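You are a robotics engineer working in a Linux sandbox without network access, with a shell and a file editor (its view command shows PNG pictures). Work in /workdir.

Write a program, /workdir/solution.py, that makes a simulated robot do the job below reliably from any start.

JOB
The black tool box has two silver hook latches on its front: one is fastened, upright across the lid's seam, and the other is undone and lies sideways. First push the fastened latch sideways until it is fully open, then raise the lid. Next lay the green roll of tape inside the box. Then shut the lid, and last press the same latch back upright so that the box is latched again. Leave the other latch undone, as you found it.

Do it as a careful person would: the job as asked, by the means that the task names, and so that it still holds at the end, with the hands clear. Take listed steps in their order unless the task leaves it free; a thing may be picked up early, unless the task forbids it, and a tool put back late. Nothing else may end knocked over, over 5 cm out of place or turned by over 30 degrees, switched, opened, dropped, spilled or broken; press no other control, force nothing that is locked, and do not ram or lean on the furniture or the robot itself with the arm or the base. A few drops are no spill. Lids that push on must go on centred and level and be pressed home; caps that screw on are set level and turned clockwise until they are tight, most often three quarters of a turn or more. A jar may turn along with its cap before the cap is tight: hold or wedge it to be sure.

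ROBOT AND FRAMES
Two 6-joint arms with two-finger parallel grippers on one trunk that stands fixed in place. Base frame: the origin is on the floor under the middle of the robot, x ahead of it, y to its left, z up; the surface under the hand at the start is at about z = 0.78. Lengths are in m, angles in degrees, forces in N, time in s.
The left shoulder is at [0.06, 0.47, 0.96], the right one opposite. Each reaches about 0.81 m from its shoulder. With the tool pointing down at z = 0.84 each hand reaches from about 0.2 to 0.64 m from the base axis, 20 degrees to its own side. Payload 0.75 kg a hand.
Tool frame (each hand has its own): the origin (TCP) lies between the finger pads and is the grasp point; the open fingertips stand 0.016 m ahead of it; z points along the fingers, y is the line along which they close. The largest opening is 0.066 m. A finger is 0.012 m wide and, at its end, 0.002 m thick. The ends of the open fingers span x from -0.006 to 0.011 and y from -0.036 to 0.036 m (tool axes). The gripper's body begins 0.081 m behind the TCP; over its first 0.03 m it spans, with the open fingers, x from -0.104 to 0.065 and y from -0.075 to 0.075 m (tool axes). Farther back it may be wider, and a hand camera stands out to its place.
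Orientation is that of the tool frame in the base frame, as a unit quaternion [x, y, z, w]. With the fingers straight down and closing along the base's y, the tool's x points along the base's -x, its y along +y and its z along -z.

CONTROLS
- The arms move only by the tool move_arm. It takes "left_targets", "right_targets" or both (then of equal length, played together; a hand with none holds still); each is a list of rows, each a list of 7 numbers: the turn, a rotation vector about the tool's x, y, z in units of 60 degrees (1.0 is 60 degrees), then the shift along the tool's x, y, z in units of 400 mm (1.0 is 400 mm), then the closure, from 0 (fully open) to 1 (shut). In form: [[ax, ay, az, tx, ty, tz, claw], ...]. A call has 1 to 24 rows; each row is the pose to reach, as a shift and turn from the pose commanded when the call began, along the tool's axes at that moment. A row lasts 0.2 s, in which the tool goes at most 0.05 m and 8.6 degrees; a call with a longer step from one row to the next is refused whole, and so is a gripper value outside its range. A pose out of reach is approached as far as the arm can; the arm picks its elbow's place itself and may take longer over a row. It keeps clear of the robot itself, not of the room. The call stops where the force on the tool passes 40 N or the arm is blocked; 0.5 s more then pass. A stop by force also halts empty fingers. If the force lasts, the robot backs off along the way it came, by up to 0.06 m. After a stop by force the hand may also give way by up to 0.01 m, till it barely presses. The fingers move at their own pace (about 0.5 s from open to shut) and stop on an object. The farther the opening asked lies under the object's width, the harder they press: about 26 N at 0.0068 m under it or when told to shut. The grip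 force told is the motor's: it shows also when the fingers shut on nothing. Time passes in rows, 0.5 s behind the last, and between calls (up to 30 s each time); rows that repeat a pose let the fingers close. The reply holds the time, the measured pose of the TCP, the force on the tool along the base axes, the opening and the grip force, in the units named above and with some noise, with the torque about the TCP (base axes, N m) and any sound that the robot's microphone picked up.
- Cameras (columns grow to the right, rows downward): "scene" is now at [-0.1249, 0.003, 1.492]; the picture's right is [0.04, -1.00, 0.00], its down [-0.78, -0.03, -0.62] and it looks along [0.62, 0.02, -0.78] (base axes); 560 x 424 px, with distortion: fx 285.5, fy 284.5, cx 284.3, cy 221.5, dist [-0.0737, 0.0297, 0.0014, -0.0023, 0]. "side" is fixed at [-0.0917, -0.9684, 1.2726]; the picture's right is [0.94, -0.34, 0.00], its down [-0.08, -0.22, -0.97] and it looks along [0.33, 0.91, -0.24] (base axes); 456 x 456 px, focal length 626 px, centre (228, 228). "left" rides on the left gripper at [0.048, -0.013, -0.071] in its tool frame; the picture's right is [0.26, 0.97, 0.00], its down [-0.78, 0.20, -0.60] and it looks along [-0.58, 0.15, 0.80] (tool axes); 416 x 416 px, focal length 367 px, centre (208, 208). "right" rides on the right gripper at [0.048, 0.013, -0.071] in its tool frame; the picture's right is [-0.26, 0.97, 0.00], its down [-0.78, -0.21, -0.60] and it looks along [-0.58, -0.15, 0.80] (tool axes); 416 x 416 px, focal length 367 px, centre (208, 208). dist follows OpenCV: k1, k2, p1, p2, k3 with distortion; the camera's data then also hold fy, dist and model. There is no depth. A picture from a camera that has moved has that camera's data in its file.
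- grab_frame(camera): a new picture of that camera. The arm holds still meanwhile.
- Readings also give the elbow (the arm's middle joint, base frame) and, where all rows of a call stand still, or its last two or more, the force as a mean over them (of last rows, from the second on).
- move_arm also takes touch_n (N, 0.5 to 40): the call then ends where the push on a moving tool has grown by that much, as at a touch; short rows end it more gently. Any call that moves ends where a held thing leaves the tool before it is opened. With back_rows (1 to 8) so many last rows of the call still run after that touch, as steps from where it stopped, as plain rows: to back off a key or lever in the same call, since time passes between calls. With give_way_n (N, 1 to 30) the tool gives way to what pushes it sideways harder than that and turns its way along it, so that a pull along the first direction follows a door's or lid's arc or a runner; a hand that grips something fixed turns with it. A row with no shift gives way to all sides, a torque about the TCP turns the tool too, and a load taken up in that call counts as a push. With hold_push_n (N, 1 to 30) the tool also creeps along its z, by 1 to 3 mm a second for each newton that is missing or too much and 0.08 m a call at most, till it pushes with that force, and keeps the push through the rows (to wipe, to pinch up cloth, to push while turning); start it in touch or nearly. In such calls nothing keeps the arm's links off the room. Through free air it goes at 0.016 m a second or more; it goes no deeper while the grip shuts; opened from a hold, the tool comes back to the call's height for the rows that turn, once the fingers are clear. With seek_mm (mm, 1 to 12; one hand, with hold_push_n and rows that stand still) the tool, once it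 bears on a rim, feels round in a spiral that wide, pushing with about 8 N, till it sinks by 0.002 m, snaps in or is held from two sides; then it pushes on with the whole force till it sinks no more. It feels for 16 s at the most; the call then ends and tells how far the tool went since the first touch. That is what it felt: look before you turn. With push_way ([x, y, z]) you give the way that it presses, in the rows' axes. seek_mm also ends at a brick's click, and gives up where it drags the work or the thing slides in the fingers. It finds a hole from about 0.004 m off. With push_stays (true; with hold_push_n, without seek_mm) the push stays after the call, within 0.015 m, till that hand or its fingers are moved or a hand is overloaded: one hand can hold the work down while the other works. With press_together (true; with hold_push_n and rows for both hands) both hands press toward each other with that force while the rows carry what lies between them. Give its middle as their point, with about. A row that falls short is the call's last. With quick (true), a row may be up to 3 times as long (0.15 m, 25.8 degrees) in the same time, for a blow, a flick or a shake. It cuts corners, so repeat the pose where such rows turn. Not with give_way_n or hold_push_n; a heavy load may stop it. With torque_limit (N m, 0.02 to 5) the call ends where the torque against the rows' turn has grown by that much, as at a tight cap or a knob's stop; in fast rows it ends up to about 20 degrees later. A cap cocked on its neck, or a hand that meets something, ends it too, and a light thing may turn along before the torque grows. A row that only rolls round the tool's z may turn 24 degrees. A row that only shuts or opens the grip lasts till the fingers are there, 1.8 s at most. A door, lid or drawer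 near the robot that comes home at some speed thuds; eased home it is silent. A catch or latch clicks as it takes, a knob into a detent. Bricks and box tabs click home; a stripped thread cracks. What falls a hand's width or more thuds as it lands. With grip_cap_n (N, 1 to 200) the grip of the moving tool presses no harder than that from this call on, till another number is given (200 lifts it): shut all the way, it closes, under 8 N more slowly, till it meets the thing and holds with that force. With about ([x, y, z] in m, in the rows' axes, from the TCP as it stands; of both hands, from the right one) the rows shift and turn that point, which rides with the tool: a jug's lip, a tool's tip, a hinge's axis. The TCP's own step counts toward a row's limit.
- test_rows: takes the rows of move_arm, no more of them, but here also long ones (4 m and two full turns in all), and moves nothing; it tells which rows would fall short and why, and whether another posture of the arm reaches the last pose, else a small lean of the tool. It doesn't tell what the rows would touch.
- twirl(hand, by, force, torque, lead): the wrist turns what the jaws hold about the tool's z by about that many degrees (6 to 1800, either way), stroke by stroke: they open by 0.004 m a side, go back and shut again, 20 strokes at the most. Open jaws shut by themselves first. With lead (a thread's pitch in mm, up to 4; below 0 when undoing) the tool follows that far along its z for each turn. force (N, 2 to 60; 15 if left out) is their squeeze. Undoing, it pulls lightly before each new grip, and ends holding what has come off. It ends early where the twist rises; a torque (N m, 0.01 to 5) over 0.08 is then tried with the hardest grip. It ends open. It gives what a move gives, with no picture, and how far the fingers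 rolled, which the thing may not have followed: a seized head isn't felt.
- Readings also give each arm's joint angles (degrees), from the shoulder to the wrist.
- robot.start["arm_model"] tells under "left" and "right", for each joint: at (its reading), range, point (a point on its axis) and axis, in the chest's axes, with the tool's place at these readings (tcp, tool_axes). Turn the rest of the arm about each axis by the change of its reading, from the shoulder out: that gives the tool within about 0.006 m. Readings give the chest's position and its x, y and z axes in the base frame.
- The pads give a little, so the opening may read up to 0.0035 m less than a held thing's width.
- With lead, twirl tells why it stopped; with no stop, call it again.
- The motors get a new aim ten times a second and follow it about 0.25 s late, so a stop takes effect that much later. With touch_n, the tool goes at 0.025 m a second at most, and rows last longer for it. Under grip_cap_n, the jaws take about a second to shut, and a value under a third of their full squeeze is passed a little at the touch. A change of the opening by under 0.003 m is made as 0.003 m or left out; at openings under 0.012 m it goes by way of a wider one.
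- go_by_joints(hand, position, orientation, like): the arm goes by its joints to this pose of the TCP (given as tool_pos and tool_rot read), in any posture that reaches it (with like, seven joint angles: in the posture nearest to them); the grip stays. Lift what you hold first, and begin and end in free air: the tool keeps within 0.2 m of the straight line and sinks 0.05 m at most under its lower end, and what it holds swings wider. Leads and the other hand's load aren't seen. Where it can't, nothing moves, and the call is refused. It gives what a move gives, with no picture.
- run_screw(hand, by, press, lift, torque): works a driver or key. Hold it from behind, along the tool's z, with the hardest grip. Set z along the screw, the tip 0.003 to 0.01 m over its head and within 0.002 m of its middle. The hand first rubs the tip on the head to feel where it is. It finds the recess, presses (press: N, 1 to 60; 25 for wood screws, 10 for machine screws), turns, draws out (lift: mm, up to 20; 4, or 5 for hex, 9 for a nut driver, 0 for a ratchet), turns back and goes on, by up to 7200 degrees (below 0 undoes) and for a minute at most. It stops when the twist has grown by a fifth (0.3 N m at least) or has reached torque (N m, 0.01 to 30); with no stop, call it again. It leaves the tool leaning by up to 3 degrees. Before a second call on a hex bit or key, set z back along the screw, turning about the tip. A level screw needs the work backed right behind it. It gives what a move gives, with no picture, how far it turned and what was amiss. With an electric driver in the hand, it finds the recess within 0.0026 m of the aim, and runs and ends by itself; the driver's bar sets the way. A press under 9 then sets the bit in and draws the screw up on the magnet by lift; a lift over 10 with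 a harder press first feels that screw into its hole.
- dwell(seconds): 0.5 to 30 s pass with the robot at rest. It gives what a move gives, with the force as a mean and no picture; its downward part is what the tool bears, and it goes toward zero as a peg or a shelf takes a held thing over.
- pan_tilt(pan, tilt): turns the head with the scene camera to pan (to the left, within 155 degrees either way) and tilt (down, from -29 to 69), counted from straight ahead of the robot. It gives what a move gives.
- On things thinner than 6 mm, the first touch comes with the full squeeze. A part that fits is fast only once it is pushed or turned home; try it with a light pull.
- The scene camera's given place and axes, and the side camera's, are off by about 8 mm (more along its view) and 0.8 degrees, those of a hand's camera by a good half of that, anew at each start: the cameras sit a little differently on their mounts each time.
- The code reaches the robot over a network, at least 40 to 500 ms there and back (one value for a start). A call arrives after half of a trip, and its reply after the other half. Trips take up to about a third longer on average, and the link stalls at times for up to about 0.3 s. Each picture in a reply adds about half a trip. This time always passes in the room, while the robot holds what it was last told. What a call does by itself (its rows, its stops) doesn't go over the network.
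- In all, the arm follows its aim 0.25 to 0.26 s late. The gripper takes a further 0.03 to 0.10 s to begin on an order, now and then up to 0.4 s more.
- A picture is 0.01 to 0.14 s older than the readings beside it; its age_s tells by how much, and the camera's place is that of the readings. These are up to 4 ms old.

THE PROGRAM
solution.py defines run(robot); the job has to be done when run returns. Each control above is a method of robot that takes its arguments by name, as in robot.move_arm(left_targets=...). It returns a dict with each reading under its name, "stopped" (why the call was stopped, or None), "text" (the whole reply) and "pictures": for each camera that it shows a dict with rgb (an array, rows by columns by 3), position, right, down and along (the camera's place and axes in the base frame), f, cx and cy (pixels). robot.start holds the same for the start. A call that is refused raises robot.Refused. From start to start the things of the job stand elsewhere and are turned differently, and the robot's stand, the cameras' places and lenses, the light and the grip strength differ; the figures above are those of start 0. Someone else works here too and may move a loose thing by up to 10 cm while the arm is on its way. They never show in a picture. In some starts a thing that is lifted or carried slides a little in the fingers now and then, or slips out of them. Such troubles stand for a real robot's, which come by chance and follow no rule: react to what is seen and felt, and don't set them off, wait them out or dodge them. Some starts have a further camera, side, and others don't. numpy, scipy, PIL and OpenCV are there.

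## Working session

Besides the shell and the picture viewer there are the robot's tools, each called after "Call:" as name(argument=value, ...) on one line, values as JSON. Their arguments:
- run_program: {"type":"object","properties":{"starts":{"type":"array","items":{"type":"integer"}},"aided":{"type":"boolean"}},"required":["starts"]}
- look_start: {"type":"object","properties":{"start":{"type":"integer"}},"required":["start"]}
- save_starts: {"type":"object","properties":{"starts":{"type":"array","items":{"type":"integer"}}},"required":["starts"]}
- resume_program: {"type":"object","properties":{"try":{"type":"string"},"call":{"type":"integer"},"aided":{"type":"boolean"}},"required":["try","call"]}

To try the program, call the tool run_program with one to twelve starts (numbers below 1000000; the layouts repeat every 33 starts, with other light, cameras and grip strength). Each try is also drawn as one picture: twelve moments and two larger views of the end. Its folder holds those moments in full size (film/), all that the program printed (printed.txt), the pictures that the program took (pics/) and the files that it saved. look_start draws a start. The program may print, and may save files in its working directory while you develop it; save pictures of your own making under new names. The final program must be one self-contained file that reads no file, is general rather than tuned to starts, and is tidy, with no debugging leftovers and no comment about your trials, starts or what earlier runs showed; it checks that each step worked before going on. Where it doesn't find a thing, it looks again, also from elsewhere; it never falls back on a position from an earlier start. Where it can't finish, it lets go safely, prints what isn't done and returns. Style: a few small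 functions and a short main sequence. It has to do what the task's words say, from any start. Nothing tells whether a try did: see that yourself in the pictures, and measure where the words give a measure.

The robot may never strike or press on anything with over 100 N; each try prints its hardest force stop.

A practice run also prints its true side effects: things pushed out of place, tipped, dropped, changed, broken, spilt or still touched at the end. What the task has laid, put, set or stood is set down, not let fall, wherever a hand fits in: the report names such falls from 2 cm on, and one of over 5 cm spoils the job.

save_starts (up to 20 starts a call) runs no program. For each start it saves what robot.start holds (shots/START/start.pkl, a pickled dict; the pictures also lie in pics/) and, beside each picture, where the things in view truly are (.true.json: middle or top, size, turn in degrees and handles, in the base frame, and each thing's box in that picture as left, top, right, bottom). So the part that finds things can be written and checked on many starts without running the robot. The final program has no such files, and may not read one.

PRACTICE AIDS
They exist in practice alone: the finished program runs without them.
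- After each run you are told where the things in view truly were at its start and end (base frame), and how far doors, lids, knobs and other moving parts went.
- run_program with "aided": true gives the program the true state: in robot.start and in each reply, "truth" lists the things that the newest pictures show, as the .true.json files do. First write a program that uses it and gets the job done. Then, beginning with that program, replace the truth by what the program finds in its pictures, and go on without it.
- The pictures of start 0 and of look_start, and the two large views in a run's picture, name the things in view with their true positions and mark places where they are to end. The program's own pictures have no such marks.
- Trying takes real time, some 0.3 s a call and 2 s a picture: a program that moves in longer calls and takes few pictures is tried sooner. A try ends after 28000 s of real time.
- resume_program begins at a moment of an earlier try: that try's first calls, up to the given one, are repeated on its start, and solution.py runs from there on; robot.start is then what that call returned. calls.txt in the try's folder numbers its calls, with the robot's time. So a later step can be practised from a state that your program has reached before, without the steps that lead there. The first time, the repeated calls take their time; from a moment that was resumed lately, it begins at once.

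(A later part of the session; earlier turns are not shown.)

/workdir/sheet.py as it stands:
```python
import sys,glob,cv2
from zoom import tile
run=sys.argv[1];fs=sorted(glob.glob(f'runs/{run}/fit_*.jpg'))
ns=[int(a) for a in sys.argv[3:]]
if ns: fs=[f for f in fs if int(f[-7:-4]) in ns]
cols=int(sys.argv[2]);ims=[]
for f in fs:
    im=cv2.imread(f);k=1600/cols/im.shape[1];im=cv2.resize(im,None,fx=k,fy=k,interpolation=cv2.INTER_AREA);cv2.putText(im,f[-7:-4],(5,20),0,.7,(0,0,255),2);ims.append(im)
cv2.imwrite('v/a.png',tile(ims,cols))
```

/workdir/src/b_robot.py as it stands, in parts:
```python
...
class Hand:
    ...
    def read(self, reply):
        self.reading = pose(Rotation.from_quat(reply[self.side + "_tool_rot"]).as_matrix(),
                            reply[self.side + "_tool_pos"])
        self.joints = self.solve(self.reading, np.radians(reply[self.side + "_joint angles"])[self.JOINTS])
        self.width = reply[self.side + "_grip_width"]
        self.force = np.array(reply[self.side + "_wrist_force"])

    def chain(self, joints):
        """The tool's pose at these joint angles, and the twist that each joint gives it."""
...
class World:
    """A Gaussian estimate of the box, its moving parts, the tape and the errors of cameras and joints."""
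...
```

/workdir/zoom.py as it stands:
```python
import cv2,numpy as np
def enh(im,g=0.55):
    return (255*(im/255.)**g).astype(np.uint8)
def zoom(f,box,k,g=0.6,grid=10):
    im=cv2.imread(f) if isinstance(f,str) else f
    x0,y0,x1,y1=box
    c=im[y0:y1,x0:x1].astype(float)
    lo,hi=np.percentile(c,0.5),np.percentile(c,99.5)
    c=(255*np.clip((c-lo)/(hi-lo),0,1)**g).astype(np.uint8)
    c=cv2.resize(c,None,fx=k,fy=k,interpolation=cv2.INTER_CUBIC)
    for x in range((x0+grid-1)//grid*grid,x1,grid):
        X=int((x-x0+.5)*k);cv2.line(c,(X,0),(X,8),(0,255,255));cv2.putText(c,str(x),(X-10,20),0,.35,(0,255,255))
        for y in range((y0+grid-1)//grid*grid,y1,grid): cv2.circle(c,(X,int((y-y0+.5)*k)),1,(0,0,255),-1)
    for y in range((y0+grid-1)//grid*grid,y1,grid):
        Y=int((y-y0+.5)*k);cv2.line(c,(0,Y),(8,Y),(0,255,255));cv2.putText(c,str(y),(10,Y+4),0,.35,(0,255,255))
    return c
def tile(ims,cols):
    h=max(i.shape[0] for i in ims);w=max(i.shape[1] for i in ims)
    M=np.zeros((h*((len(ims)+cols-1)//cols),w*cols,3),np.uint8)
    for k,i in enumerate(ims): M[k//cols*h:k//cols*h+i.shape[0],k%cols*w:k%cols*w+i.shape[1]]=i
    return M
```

```bash
cd /workdir && cut -c1-230 runs/011_start0/notes.txt | sed 's/ t \[.*//' 
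```

```text
move 1 prepare left err [-0.6  3.1 -1.2] F [ 8.3 -6.2  6.2] w 65.9 lead [ 0.3 -0.2 -0.3 -0.1  0.8  0.1] T h 0.0 l -0.0 b [0.39, 0.15] -90.0
move 2 prepare right err [-2.8 -1.   3.5] F [7.7 7.4 8.5] w 65.9 lead [ 0.  -0.1  0.4 -0.5 -0.6 -0.1] T h 0.0 l -0.0 b [0.39, 0.15] -90.0
CHECKPOINT 1 2
  look 4 survey scene match 0.94  shift  -0.7409213081146477 [378.5 150.7   1.2] [0. 0.] 0.4s T h 0.0 l -0.0 b [0.39, 0.15] -90.0
move 5 face_latch left err [-5.2 -2.1 -5.6] F [ 0.2 -1.2  6.9] w 65.9 lead [-0.2  0.6 -0.2  0.2  0.1 -0.2] T h 0.0 l -0.0 b [0.39, 0.15] -90.0
  look 6 face_latch left match 0.80  shift [-16.3 -19.   -5.9] -0.9191889860538889 [387.4 156.3   0.5] [0. 0.] 0.5s T h 0.0 l -0.0 b [0.39, 0.15] -90.0
     latch 1.3 0.0
move 7 at_work left err [-0.4 -3.2 -8.4] F [ 1.3 -0.2 -7.7] w 65.9 lead [-0.4 -1.7 -0.8  0.7  0.6 -0.3] T h 0.0 l -0.0 b [0.39, 0.15] -90.0
move 8 at_work left err [-2.8  1.6  5.6] F [ 1.6 -2.4 -8.8] w 65.9 lead [ 0.4 -0.5 -0.6 -0.2  0.4  0.5] T h 0.0 l -0.0 b [0.39, 0.15] -90.0
CHECKPOINT 2 8
  look 10 survey scene match 0.92  shift  -0.8242140504774809 [386.9 156.    0.6] [0. 0.] 0.4s T h 0.0 l -0.0 b [0.39, 0.15] -90.0
move 11 box_held right err [ 1.7  0.  -7.4] F [-14.8 -14.3  -9.3] w 65.9 lead [ 0.6  1.1 -0.8 -0.2  0.2  0.1] T h 0.0 l -0.0 b [0.39, 0.15] -90.0
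  look 12 box_held right match 0.91  shift [-0.8 11.3 -0.8] -0.2516193293191504 [385.4 155.4  -0.2] [0. 0.] 0.4s T h 0.0 l -0.0 b [0.39, 0.15] -90.0
move 14 box_held right err [-3.5  1.8 -0.5] F [1.3 1.8 6.1] w 0.0 lead [ 0.1  1.1 -0.   0.1 -0.4 -0.3] T h 0.0 l -0.0 b [0.39, 0.15] -90.0
move 15 box_held right err [ 2.4 -0.5  0.3] F [2.3 1.3 7.3] w 0.0 lead [ 0.   1.1  0.1 -0.3 -0.3  0.2] T h 0.0 l -0.0 b [0.39, 0.15] -90.0
move 17 face_latch left err [-3.4  2.7 -5. ] F [-0.1 -3.4  5.1] w 65.9 lead [-0.2  1.1 -0.7  0.3 -0.1 -0.2] T h 0.0 l -0.0 b [0.391, 0.153] -90.0
  look 18 face_latch left match 0.80  shift [-5.3  0.4  1.4] -0.43460445829049965 [387.2 154.6  -0.1] [0. 0.] 0.5s T h 0.0 l -0.0 b [0.391, 0.153] -90.0
     latch 0.2 0.0
move 19 swing_latch left err [ 3.2 -2.1  0.3] F [-1.7 13.7  1.3] w 65.9 lead [-0.2  0.4 -0.2 -0.2 -0.9  0.3] T h 0.0 l -0.0 b [0.391, 0.153] -90.0
move 20 swing_latch left err [-0.   0.6 -2.9] F [  1.4 -17.4  -3.5] w 65.9 lead [ 0.2 -1.6  0.2  0.2 -0.5 -0. ] T h 0.0 l -0.0 b [0.391, 0.153] -90.0
move 21 swing_latch left err [-1.1 -0.   0.3] F [ 1.1 -0.3 -8.8] w 65.9 lead [ 0.  -1.5 -0.8  0.7  0.1 -0.5] T h 0.0 l -0.0 b [0.391, 0.153] -90.0
  look 22 swing_latch left match 0.90  shift [-2.6  3.3  2.1] -0.48107365559720006 [390.6 152.    0. ] [0. 0.] 0.4s T h 0.0 l -0.0 b [0.391, 0.153] -90.0
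     latch 1.1 0.0
move 23 swing_latch left err [-0.5 -0.4  2.8] F [-3.4 13.6  1.8] w 65.9 lead [-0.2  0.6 -0.6  0.4 -0.6 -0.2] T h 0.0 l -0.0 b [0.391, 0.153] -90.0
move 24 swing_latch left err [ 1.  -0.2  0.4] F [-1.  -2.3  4.7] w 65.9 lead [-0.   0.7  0.   0.2 -0.2  0. ] T h 0.0 l -0.0 b [0.391, 0.153] -90.0
  look 25 swing_latch left match 0.86  shift [-1.1  1.7  0.1] -0.48603528384776723 [391.5 151.   -0. ] [0. 0.] 0.4s T h 0.0 l -0.0 b [0.391, 0.153] -90.0
     latch -0.4 0.0
move 26 swing_latch left err [ 1.2  1.1 -1. ] F [-3.8 18.4  1.3] w 65.9 lead [-0.1  0.4 -0.3  0.1 -0.3  0.2] T h 30.2 l -0.0 b [0.391, 0.153] -90.0
  look 27 swing_latch left match 0.86  shift [-4.6  2.   2.7] -0.4817968980645014 [392.3 149.7   0.5] [0. 0.] 0.4s T h 30.2 l -0.0 b [0.391, 0.153] -90.0
     latch 11.1 30.2
move 28 swing_latch left err [-3.9 -1.7 -0.1] F [-5.7 17.1  4. ] w 65.9 lead [-0.5  0.4 -0.3 -0.4 -0.8  0. ] T h 50.1 l -0.0 b [0.391, 0.153] -90.0
  look 29 swing_latch left match 0.95  shift [ 0.2 -0.4 -0.4] -0.48190147484086143 [392.2 150.1   0.5] [0. 0.] 0.4s T h 50.1 l -0.0 b [0.391, 0.153] -90.0
     latch 39.9 50.1
move 30 swing_latch left err [-4.1 -3.6  3.7] F [-5.7  5.   6.7] w 65.9 lead [-0.6  0.9 -0.4 -0.2 -0.3 -0.4] T h 73.2 l -0.0 b [0.391, 0.153] -90.0
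  look 31 swing_latch left match 0.99  shift [ 0.1 -0.3 -0.8] -0.4818142603035722 [392.1 150.3   0.4] [0. 0.] 0.3s T h 73.2 l -0.0 b [0.391, 0.153] -90.0
     latch 76.3 73.2
move 32 swing_latch left err [1.6 0.7 4.5] F [-8.9 -8.7 15.7] w 65.9 lead [-1.   1.   0.7  0.6 -1.2  0.5] T h 90.0 l -0.0 b [0.391, 0.153] -90.0
  look 33 swing_latch left match 0.76  shift [-0.   0.8 -0.6] -0.4818976359555252 [392.2 149.7   0.5] [0. 0.] 1.0s T h 90.0 l -0.0 b [0.391, 0.153] -90.0
move 34 at_work left err [-7.3 -4.  -8.6] F [ 1.5  0.5 -7.5] w 65.9 lead [-0.4 -1.9 -0.4  0.9 -0.2 -0.3] T h 90.0 l -0.0 b [0.391, 0.153] -90.0
move 35 at_work left err [-1.4 -2.2  5.3] F [ 1.5 -1.9 -8.8] w 65.9 lead [-0.6 -0.7 -0.3 -0.1  0.7 -0.5] T h 90.0 l -0.0 b [0.392, 0.153] -90.0
move 36 at_work right err [  1.3   2.8 -14.5] F [-11.  -11.1  -6.7] w 0.0 lead [ 0.   0.3 -0.4 -0.4  0.2  0.1] T h 90.0 l -0.0 b [0.391, 0.153] -90.0
move 37 at_work right err [-1.2 -1.7  1.1] F [9.5 7.5 5.2] w 0.0 lead [ 0.3 -0.4 -0.3 -0.5  1.   0.6] T h 90.0 l -0.0 b [0.391, 0.153] -90.0
  look 40 survey scene match 0.95  shift  -0.6440383935818454 [389.5 157.2  -0.3] [0. 0.] 0.4s T h 90.0 l -0.0 b [0.391, 0.153] -90.0
move 41 box_held right err [-2.8  1.8 -3.4] F [-14.3 -14.5 -10.2] w 65.6 lead [ 0.3  1.  -1.  -0.3  0.4 -0.2] T h 90.0 l -0.0 b [0.391, 0.153] -90.0
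  look 42 box_held right match 0.91  shift [-1.7 -0.2 -0.2] -0.5533903440966804 [389.8 157.9  -0.2] [0. 0.] 0.5s T h 90.0 l -0.0 b [0.391, 0.153] -90.0
move 44 box_held right err [ 1.4  0.5 -1.9] F [3.  1.4 6.1] w 0.0 lead [ 0.4  0.6  0.2 -0.3 -0.2  0.2] T h 90.0 l -0.0 b [0.391, 0.153] -90.0
move 45 box_held right err [-1.5 -0.5  1.6] F [2.3 1.5 6.7] w 0.0 lead [ 0.3  0.9  0.  -0.2 -0.3  0.3] T h 90.0 l -0.0 b [0.391, 0.153] -90.0
move 47 face_latch left err [ 3.8  2.7 -4.3] F [ 0.1 -1.3  6.3] w 65.9 lead [-0.1  0.5  0.3  0.4 -0.4 -0.2] T h 90.0 l -0.0 b [0.393, 0.157] -90.0
  look 48 face_latch left match 0.76  shift [-0.7 -1.1  0.5] -0.5931708629155982 [391.5 157.3  -0.4] [0. 0.] 1.5s T h 90.0 l -0.0 b [0.393, 0.157] -90.0
     latch 73.9 90.0
move 49 swing_latch left err [ 2.7  0.2 -1.6] F [-2.8 14.8  1.7] w 65.9 lead [-0.1  0.3 -0.4  0.2 -0.2  0.1] T h 90.0 l -0.0 b [0.393, 0.157] -90.0
move 50 swing_latch left err [ 0.   0.1 -1.1] F [  1.8 -14.2  -2.5] w 65.9 lead [ 0.2 -1.7  0.5  0.5  0.2 -0.3] T h 90.0 l -0.0 b [0.393, 0.157] -90.0
  look 51 swing_latch left match 1.00  shift [-4.1  4.1  0.5] -0.6077846238649032 [393.2 155.2  -0. ] [0. 0.] 0.4s T h 90.0 l -0.0 b [0.393, 0.157] -90.0
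     latch 67.7 90.0
move 52 swing_latch left err [1.1 1.9 1.1] F [-3.5 15.4  1.7] w 65.9 lead [ 0.1  0.6 -0.9  0.8 -0.1 -0.3] T h 90.0 l -0.0 b [0.393, 0.157] -90.0
move 53 swing_latch left err [ 0.5 -0.7  1. ] F [-1.7 17.4  0.5] w 65.9 lead [ 0.5  0.5 -0.5  0.2  0.3  0.5] T h 90.0 l -0.0 b [0.393, 0.157] -90.0
  look 54 swing_latch left match 1.00  shift [-1.9  2.1 -0.6] -0.6089573500171553 [393.8 154.1   0.2] [0. 0.] 0.4s T h 90.0 l -0.0 b [0.393, 0.157] -90.0
     latch 71.7 90.0
move 55 swing_latch left err [-2.1 -2.6 14. ] F [-6.6 -6.5 18.9] w 65.9 lead [-0.5  1.6  0.7  0.9 -1.3  1.2] T h 90.0 l -0.0 b [0.393, 0.157] -90.0
  look 56 swing_latch left match 1.00  shift [ 2.  -0.5 -0.1] -0.6087909604481202 [393.3 154.5   0. ] [0. 0.] 0.3s T h 90.0 l -0.0 b [0.393, 0.157] -90.0
     latch 30.0 90.0
move 57 swing_latch left err [ 0.3  0.8 -9.2] F [-0.6  5.5 -4.2] w 65.9 lead [-0.1 -1.  -0.1  0.3 -0.1 -0.1] T h 90.0 l -0.0 b [0.393, 0.157] -90.0
  look 58 swing_latch left match 1.00  shift [ 0.5 -0.2  0.2] -0.6087839070799178 [393.2 154.5  -0. ] [0. 0.] 0.3s T h 90.0 l -0.0 b [0.393, 0.157] -90.0
     latch 59.6 90.0
move 59 swing_latch left err [ 0.5 -0.9  2.8] F [ 0.  -4.4 12.2] w 65.9 lead [-0.   0.9  0.5  1.3 -0.8  0.4] T h 90.0 l -0.0 b [0.393, 0.157] -90.0
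  look 60 swing_latch left match 0.98  shift [-0.2  0.2 -0.9] -0.6088281687126577 [393.2 154.5  -0. ] [0. 0.] 0.3s T h 90.0 l -0.0 b [0.393, 0.157] -90.0
     latch 68.5 90.0
move 61 swing_latch left err [ 2.6 -1.4  4.1] F [-1.8 -6.6 14.5] w 65.9 lead [-0.1  1.   1.1  1.2 -1.1  1.2] T h 90.0 l -0.0 b [0.393, 0.157] -90.0
  look 62 swing_latch left match 1.00  shift [-0.  -0.1  0.2] -0.6088587252269654 [393.3 154.5  -0. ] [0. 0.] 0.3s T h 90.0 l -0.0 b [0.393, 0.157] -90.0
     latch 70.2 90.0
move 63 swing_latch left err [ 2.1 -1.3  4.2] F [  1.9 -11.7  17.4] w 65.9 lead [ 0.4  1.3  1.3  1.6 -1.   1.7] T h 90.0 l -0.0 b [0.393, 0.157] -90.0
  look 64 swing_latch left match 1.00  shift [-0.1 -0.  -0. ] -0.6088550296663334 [393.3 154.5  -0. ] [0. 0.] 0.3s T h 90.0 l -0.0 b [0.393, 0.157] -90.0
     latch 88.3 90.0
move 65 swing_latch left err [ -1.9   2.8 -10.2] F [ 2.8  0.7 -3.2] w 65.9 lead [ 0.5 -1.1 -0.2  1.1  0.2  0.6] T h 90.0 l -0.0 b [0.393, 0.157] -90.0
move 66 swing_latch left err [ -4.    2.8 -10.7] F [  3.2 -18.4  -5.4] w 65.9 lead [ 0.1 -1.8  0.1  0.4  0.2 -0.1] T h 90.0 l -0.0 b [0.393, 0.157] -90.0
  look 67 swing_latch left match 0.99  shift [-0.8 -0.6  0.1] -0.6090677460808828 [393.5 154.8   0.1] [0. 0.] 0.3s T h 90.0 l -0.0 b [0.393, 0.157] -90.0
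     latch 87.9 90.0
move 68 at_work left err [ 4.   1.1 -9.3] F [ 1.3  0.4 -8.5] w 65.9 lead [-0.  -1.8 -0.5  0.6  0.1 -0. ] T h 90.0 l -0.0 b [0.393, 0.157] -90.0
move 69 at_work left err [-3.3  1.3  4.4] F [ 1.8 -1.6 -8.8] w 65.9 lead [ 0.3 -0.4 -0.7 -0.2  0.5  0.1] T h 90.0 l -0.0 b [0.393, 0.157] -90.0
move 70 at_work right err [  2.3   0.5 -11.2] F [-11.1 -13.   -8.8] w 0.0 lead [ 0.4  0.  -0.4 -0.4  0.2  0.5] T h 90.0 l -0.0 b [0.393, 0.157] -90.0
move 71 at_work right err [-3.2 -3.3  4.4] F [9.3 7.7 5.4] w 0.0 lead [ 0.6  0.1 -0.2 -0.6  0.6  0.8] T h 90.0 l -0.0 b [0.393, 0.157] -90.0
CHECKPOINT 3 72
  look 74 survey scene match 0.91  shift  -0.7724510963029427 [393.7 160.8  -0.4] [0. 0.] 0.5s T h 90.0 l -0.0 b [0.393, 0.157] -90.0
move 75 swing_lid left err [-2.3 -2.3 -0.7] F [-0.6  0.1  5.4] w 65.9 lead [ 0.2  0.9  0.  -0.  -0.4  0.2] T h 90.0 l -0.0 b [0.393, 0.157] -90.0
move 76 swing_lid left err [ 1.2 -3.3  2.2] F [0.4 7.4 7.3] w 65.9 lead [ 0.2  0.9 -0.   0.1 -0.1  1. ] T h 90.0 l -0.0 b [0.393, 0.157] -90.0
move 77 swing_lid left err [ 0.9  0.6 -0.5] F [ 0.3 -4.1  6.1] w 65.9 lead [ 0.8  0.7  0.6  0.9 -0.8  0.7] T h 90.0 l -0.0 b [0.393, 0.157] -90.0
  look 78 swing_lid left match 0.92  shift [ 1.5  4.6 -1.7] -0.3641880501036739 [393.8 159.8  -0.5] [0. 0.] 0.6s T h 90.0 l -0.0 b [0.393, 0.157] -90.0
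move 79 swing_lid left err [-0.6 -0.5 -1.7] F [-2.1  9.   6.9] w 65.9 lead [ 0.3  0.7 -0.   0.2 -0.5  0.8] T h 90.0 l -0.0 b [0.393, 0.157] -90.0
  look 80 swing_lid left match 0.87  shift [-0.2  0.4 -0. ] -0.3625624673233809 [394.  159.6  -0.5] [0. 0.] 0.6s T h 90.0 l -0.0 b [0.393, 0.157] -90.0
move 82 swing_lid left err [-1.7  0.3 -0.9] F [-2.2  7.7  3. ] w 33.9 lead [-0.1  0.9 -0.2 -0.1 -0.2  0.6] T h 90.0 l -0.0 b [0.393, 0.157] -90.0
move 83 swing_lid left err [-0.3 -0.8  1.2] F [-1.5  7.8  8. ] w 33.9 lead [-0.1  0.9 -0.2  0.1  0.1  0.8] T h 90.0 l -0.0 b [0.393, 0.157] -90.0
move 84 swing_lid left err [-2.5 -0.3 -3.8] F [ -4.4  -2.2 -12.5] w 34.6 lead [-0.5 -1.1 -0.4 -0.1 -0.3  0.1] T h 90.0 l 22.5 b [0.393, 0.157] -90.0
  look 85 swing_lid left match 0.71  shift [0.7 3.5 4.3] 22.313597729793436 [396.4 156.2  -0.5] [0. 0.] 1.6s T h 90.0 l 22.5 b [0.393, 0.157] -90.0
move 86 swing_lid left err [-1.1  0.8 13.2] F [-16.8  10.2   7.2] w 33.0 lead [-0.6  1.9 -0.   0.4 -0.2  0. ] T h 90.0 l 52.4 b [0.394, 0.155] -90.0
  look 87 swing_lid left match 0.75  shift [-1.1  2.1  0. ] 51.784246818803126 [396.9 155.6  -0.5] [0. 0.] 1.4s T h 90.0 l 52.4 b [0.394, 0.155] -90.0
move 88 swing_lid left err [ 0.2 -1.8  4.5] F [-14.3   5.8   5.2] w 33.0 lead [-0.5  2.   0.5 -0.4  0.5 -0.2] T h 90.0 l 52.4 b [0.419, 0.153] -90.0
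  look 89 swing_lid left match 0.55 REJECTED shift [0. 0. 0.] 78.55688722592427 [396.9 155.6  -0.5] [0. 0.] 1.4s T h 90.0 l 52.4 b [0.419, 0.153] -90.0
move 90 swing_lid left err [  5.1   5.7 -20.6] F [-17.3   7.   -6. ] w 34.6 lead [ 0.2  0.4  0.  -0.3  0.   0.4] T h 90.0 l 42.5 b [0.454, 0.157] -90.0
  look 91 swing_lid left match 0.76  shift [-1.1 -0.5  6.3] 112.06145155073112 [397.  155.8  -0.6] [0. 0.] 1.3s T h 90.0 l 42.5 b [0.454, 0.157] -90.0
move 92 at_work left err [ 1.4 -1.5 -7.5] F [11.3 -4.   3.7] w 34.6 lead [ 0.3 -1.7  1.2 -0.3 -1.   0.1] T h 90.0 l 105.0 b [0.373, 0.157] -90.0
move 93 at_work left err [ 3.4  3.7 -0.2] F [ 9.4 -5.4  5.8] w 33.9 lead [ 1.5 -0.8  0.5 -0.2  0.6  2. ] T h 90.0 l 105.0 b [0.37, 0.159] -89.0
  look 96 survey scene match 0.90  shift  104.64732754596514 [370.8 159.2  -0.3] [0. 0.] 0.4s T h 90.0 l 105.0 b [0.37, 0.159] -89.0
CHECKPOINT 4 96
  look 98 survey scene match 0.88  shift  104.85111173598473 [370.4 159.4  -0.3] [0. 0.] 0.4s T h 90.0 l 105.0 b [0.37, 0.159] -89.0
     tape 99 scene True [ 406. -116.] T h 90.0 l 105.0 b [0.37, 0.159] -89.0
move 100 pick_tape right err [-2.   4.  -6.4] F [-13.6  -6.7  -5.5] w 65.6 lead [ 0.1  0.8 -0.6 -0.2  0.  -0.1] T h 90.0 l 105.0 b [0.37, 0.159] -89.0
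move 101 pick_tape right err [-2.5  0.5 -1.4] F [1.4 0.8 6. ] w 65.6 lead [ 0.1  0.8 -0.2 -0.8 -0.5  0.6] T h 90.0 l 105.0 b [0.37, 0.159] -89.0
     tape 102 right False [ 406. -116.] T h 90.0 l 105.0 b [0.37, 0.159] -89.0
move 103 at_work right err [-0.5  0.6 -9.6] F [ 0.3  0.6 -7.7] w 65.6 lead [ 0.1 -0.9 -1.4 -1.1  0.4  0.7] T h 90.0 l 105.0 b [0.37, 0.159] -89.0
move 104 at_work right err [ 0.3 -2.2  6.5] F [9.7 7.9 5.5] w 65.6 lead [ 0.4  0.2 -0.2 -0.8  0.4  0.5] T h 90.0 l 105.0 b [0.37, 0.159] -89.0
  look 106 survey scene match 0.88  shift  104.94816900678879 [370.4 159.5  -0.3] [ 406. -116.] 0.4s T h 90.0 l 105.0 b [0.37, 0.159] -89.0
     tape 107 scene True [ 406. -116.] T h 90.0 l 105.0 b [0.37, 0.159] -89.0
move 108 pick_tape right err [ 0.1  1.8 -7.2] F [-14.3  -6.9  -6.1] w 65.6 lead [ 0.2  0.9 -0.6 -0.2 -0.1  0.1] T h 90.0 l 105.0 b [0.37, 0.159] -89.0
move 109 pick_tape right err [1.1 0.4 1.1] F [1.5 0.7 5.8] w 65.6 lead [ 0.2  0.7  0.7 -0.  -1.1  0. ] T h 90.0 l 105.0 b [0.37, 0.159] -89.0
     tape 110 right False [ 406. -116.] T h 90.0 l 105.0 b [0.37, 0.159] -89.0
move 111 at_work right err [  1.3  -1.7 -10.7] F [ 0.7  1.7 -8.1] w 65.6 lead [ 0.6 -1.  -1.2 -0.9 -0.1  0.9] T h 90.0 l 105.0 b [0.37, 0.159] -89.0
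move 112 at_work right err [2.1 0.2 4.2] F [9.2 7.2 5.5] w 65.6 lead [ 0.4 -0.3 -0.1 -0.6  0.6  0.7] T h 90.0 l 105.0 b [0.37, 0.159] -89.0
  look 114 survey scene match 0.88  shift  104.9125611806285 [370.8 159.8  -0.4] [ 406. -116.] 0.4s T h 90.0 l 105.0 b [0.37, 0.159] -89.0
     tape 115 scene True [ 406. -116.] T h 90.0 l 105.0 b [0.37, 0.159] -89.0
move 116 pick_tape right err [ 0.9  0.8 -4.6] F [-13.7  -6.6  -5.3] w 65.6 lead [ 0.6  0.6 -0.5 -0.7 -0.   0.6] T h 90.0 l 105.0 b [0.37, 0.159] -89.0
move 117 pick_tape right err [-2.4  3.   0.1] F [ 2.4 -0.3  6.6] w 65.6 lead [ 0.4  0.6  0.3 -0.6 -0.5  0.3] T h 90.0 l 105.0 b [0.37, 0.159] -89.0
     tape 118 right False [ 406. -116.] T h 90.0 l 105.0 b [0.37, 0.159] -89.0
move 119 at_work right err [-0.5  1.  -9.2] F [ 0.6  1.2 -8.1] w 65.6 lead [ 0.5 -1.3 -1.1 -1.   0.2  0.9] T h 90.0 l 105.0 b [0.37, 0.159] -89.0
move 120 at_work right err [-0.7 -1.   5.9] F [8.8 7.3 5. ] w 65.6 lead [ 0.2 -0.1 -0.1 -0.7  0.5  0.6] T h 90.0 l 105.0 b [0.37, 0.159] -89.0
  look 122 survey scene match 0.89  shift  104.97369350860949 [370.7 159.6  -0.4] [ 406. -116.] 0.4s T h 90.0 l 105.0 b [0.37, 0.159] -89.0
     tape 123 scene True [ 406. -116.] T h 90.0 l 105.0 b [0.37, 0.159] -89.0
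move 124 pick_tape right err [ 0.3  0.6 -5.3] F [-13.8  -6.8  -6. ] w 65.6 lead [ 0.2  0.8 -0.7 -0.4 -0.   0.2] T h 90.0 l 105.0 b [0.37, 0.159] -89.0
move 125 pick_tape right err [0.7 1.4 0.7] F [1.9 0.2 5.8] w 65.6 lead [ 0.1  0.8  0.2 -0.7 -0.4  0.7] T h 90.0 l 105.0 b [0.37, 0.159] -89.0
     tape 126 right False [ 406. -116.] T h 90.0 l 105.0 b [0.37, 0.159] -89.0
move 127 at_work right err [-0.2  0.1 -4.9] F [ 0.6  2.  -8.4] w 65.6 lead [ 0.2 -0.9 -0.6 -0.6 -0.3  0.3] T h 90.0 l 105.0 b [0.37, 0.159] -89.0
move 128 at_work right err [ 1.4 -0.2  2.7] F [9.5 7.4 4.3] w 65.6 lead [ 0.5 -0.4  0.3 -0.7  0.2  0.9] T h 90.0 l 105.0 b [0.37, 0.159] -89.0
```

View /workdir/runs/011_start0/film.png

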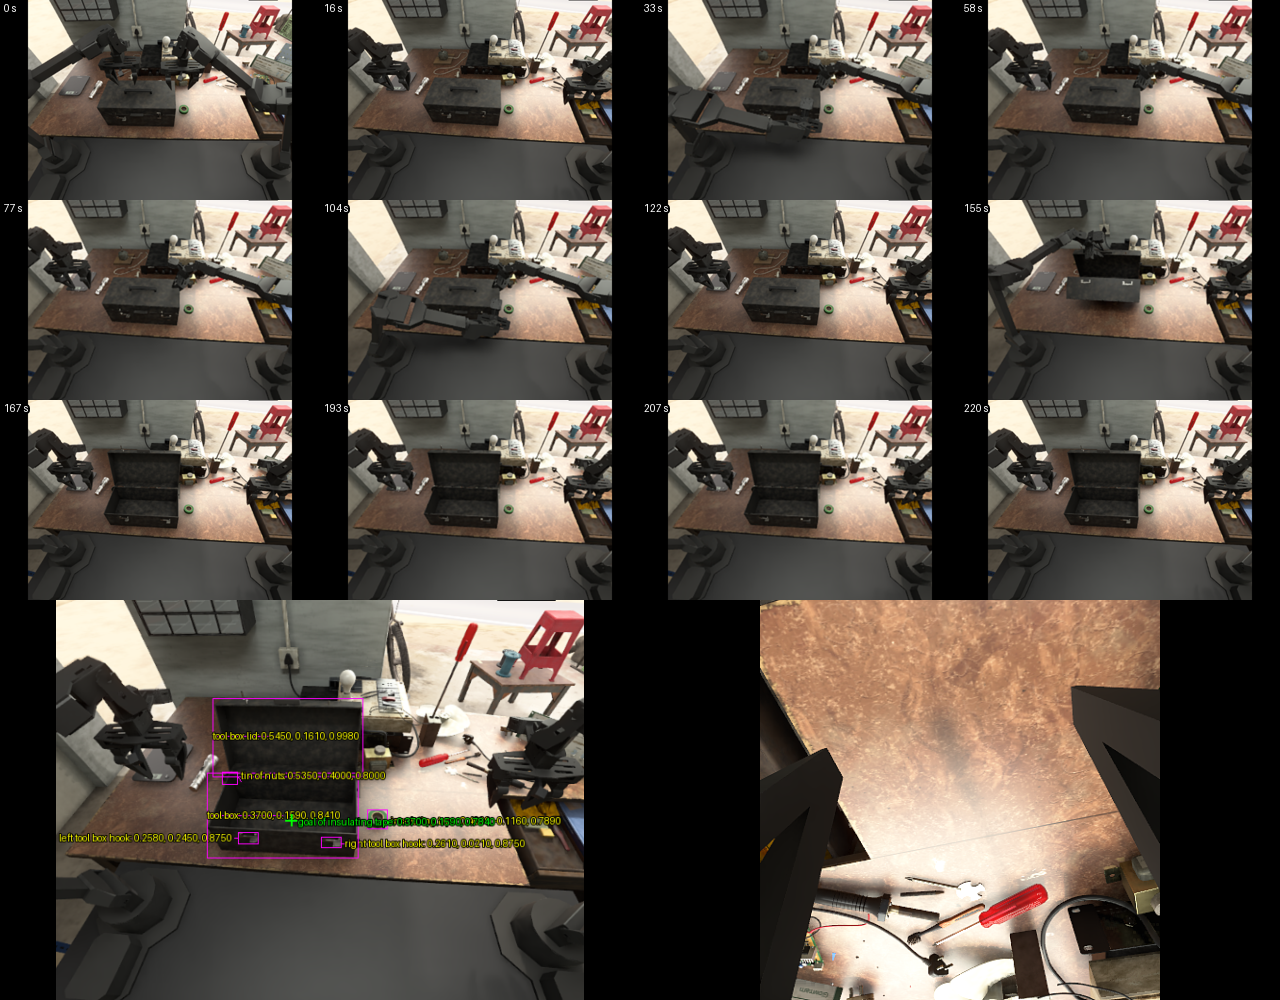

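```bash
cd /workdir && python3 sheet.py 011_start0 4 27 29 33 48 51 56 78 80 85 87 89 91
```

```text
(no output)
```

View /workdir/v/a.png

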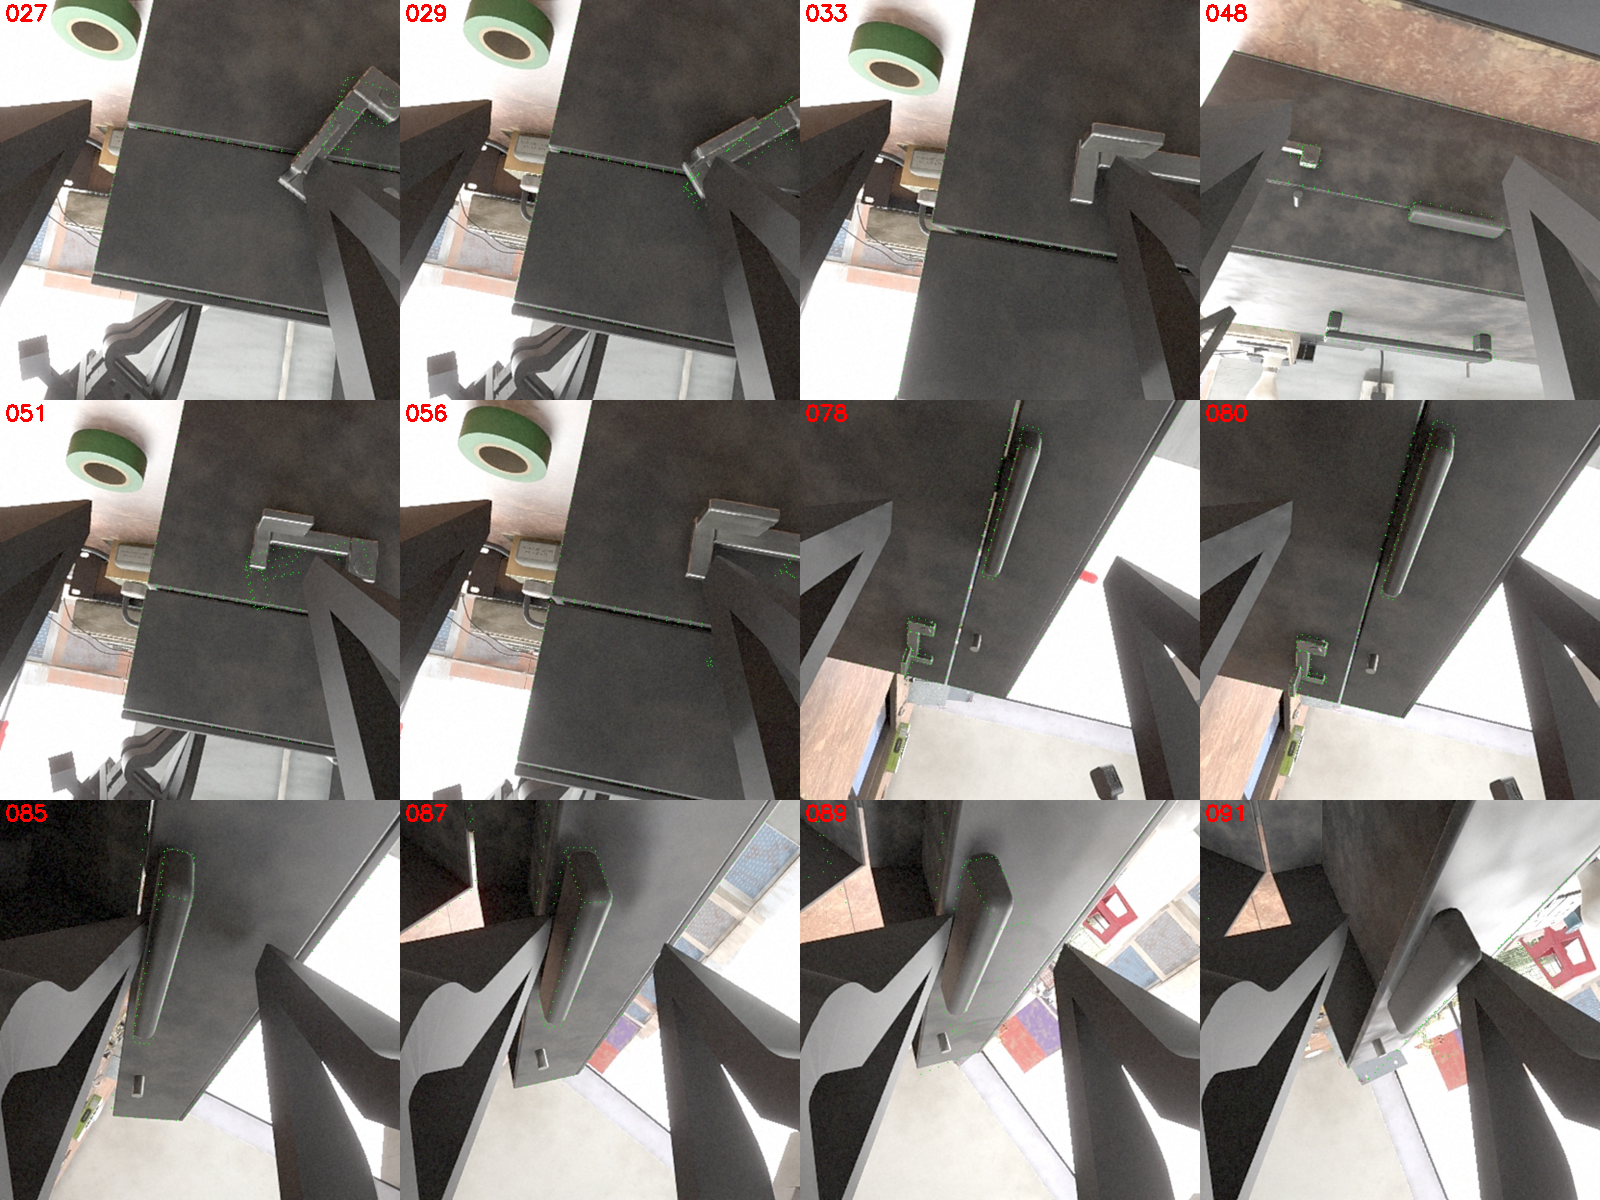

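```bash
cd /workdir && cat > off.py <<'E'
import pickle,sys,time,glob
exec(''.join(open(f'src/{n}.py').read() for n in ('a_base','b_robot','c_task')))
from zoom import tile
np.set_printoptions(precision=1,suppress=True,linewidth=190)
class Fake:
    def __init__(s,start): s.start=start
    def grab_frame(s,camera): return {'pictures':{camera:s.pic}}
def load(run): return pickle.load(open(f'runs/{run}/log.pkl','rb'))
def restore(D,e,after=False):
    r=Fake(D['start']);w=World(r);w.state=e['state'].copy();w.cov=e['cov'].copy();r.pic=e['picture']
    for k,h in w.hands.items():
        for a,v in e['hands'][k].items(): setattr(h,a,v)
    if after: w.state=e.get('after',e['state']).copy()
    for k,h in w.hands.items(): h.errors=w.state[w.ERRORS[k]]
    return w
def entry(D,n): return [e for e in D['log'] if e['n']==n][0]
def crop(v,c,r,k,pts=(),g=.6):
    im=v.rgb[...,::-1];x0,y0=int(c[0]-r),int(c[1]-r)
    a=cv2.getRectSubPix(np.ascontiguousarray(im),(2*r,2*r),(x0+r-.5,y0+r-.5)).astype(float);lo,hi=np.percentile(a,[.5,97])
    a=cv2.resize((255*np.clip((a-lo)/(hi-lo),0,1)**g).astype(np.uint8),None,fx=k,fy=k,interpolation=cv2.INTER_CUBIC)
    for P,col in pts:
        for u,w in P: cv2.circle(a,(int((u-x0+.5)*k),int((w-y0+.5)*k)),1,col,-1)
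    return a
E
python3 - <<'E'
exec(open('off.py').read())
D=load('011_start0');w=World(Fake(D['start']))
A=[];b=[]
for m in D['moves']:
    h=w.hands[m['side']];J=h.chain(m['q'])[1];M=inv(J).T[:3]
    A.append(np.c_[M*m['lead'],M]);b.append(m['F'])
A=np.concatenate(A);b=np.concatenate(b)
x,*_=np.linalg.lstsq(A,b,rcond=None);np.set_printoptions(precision=2);print(x,(A@x-b).std(),b.std())
E
```

```text
[ -34.75 -106.97 -118.16  105.83  -43.46    1.09    0.47    0.43    0.54   -0.55    0.54   -0.34] 4.936975862530673 7.675127732354112
```

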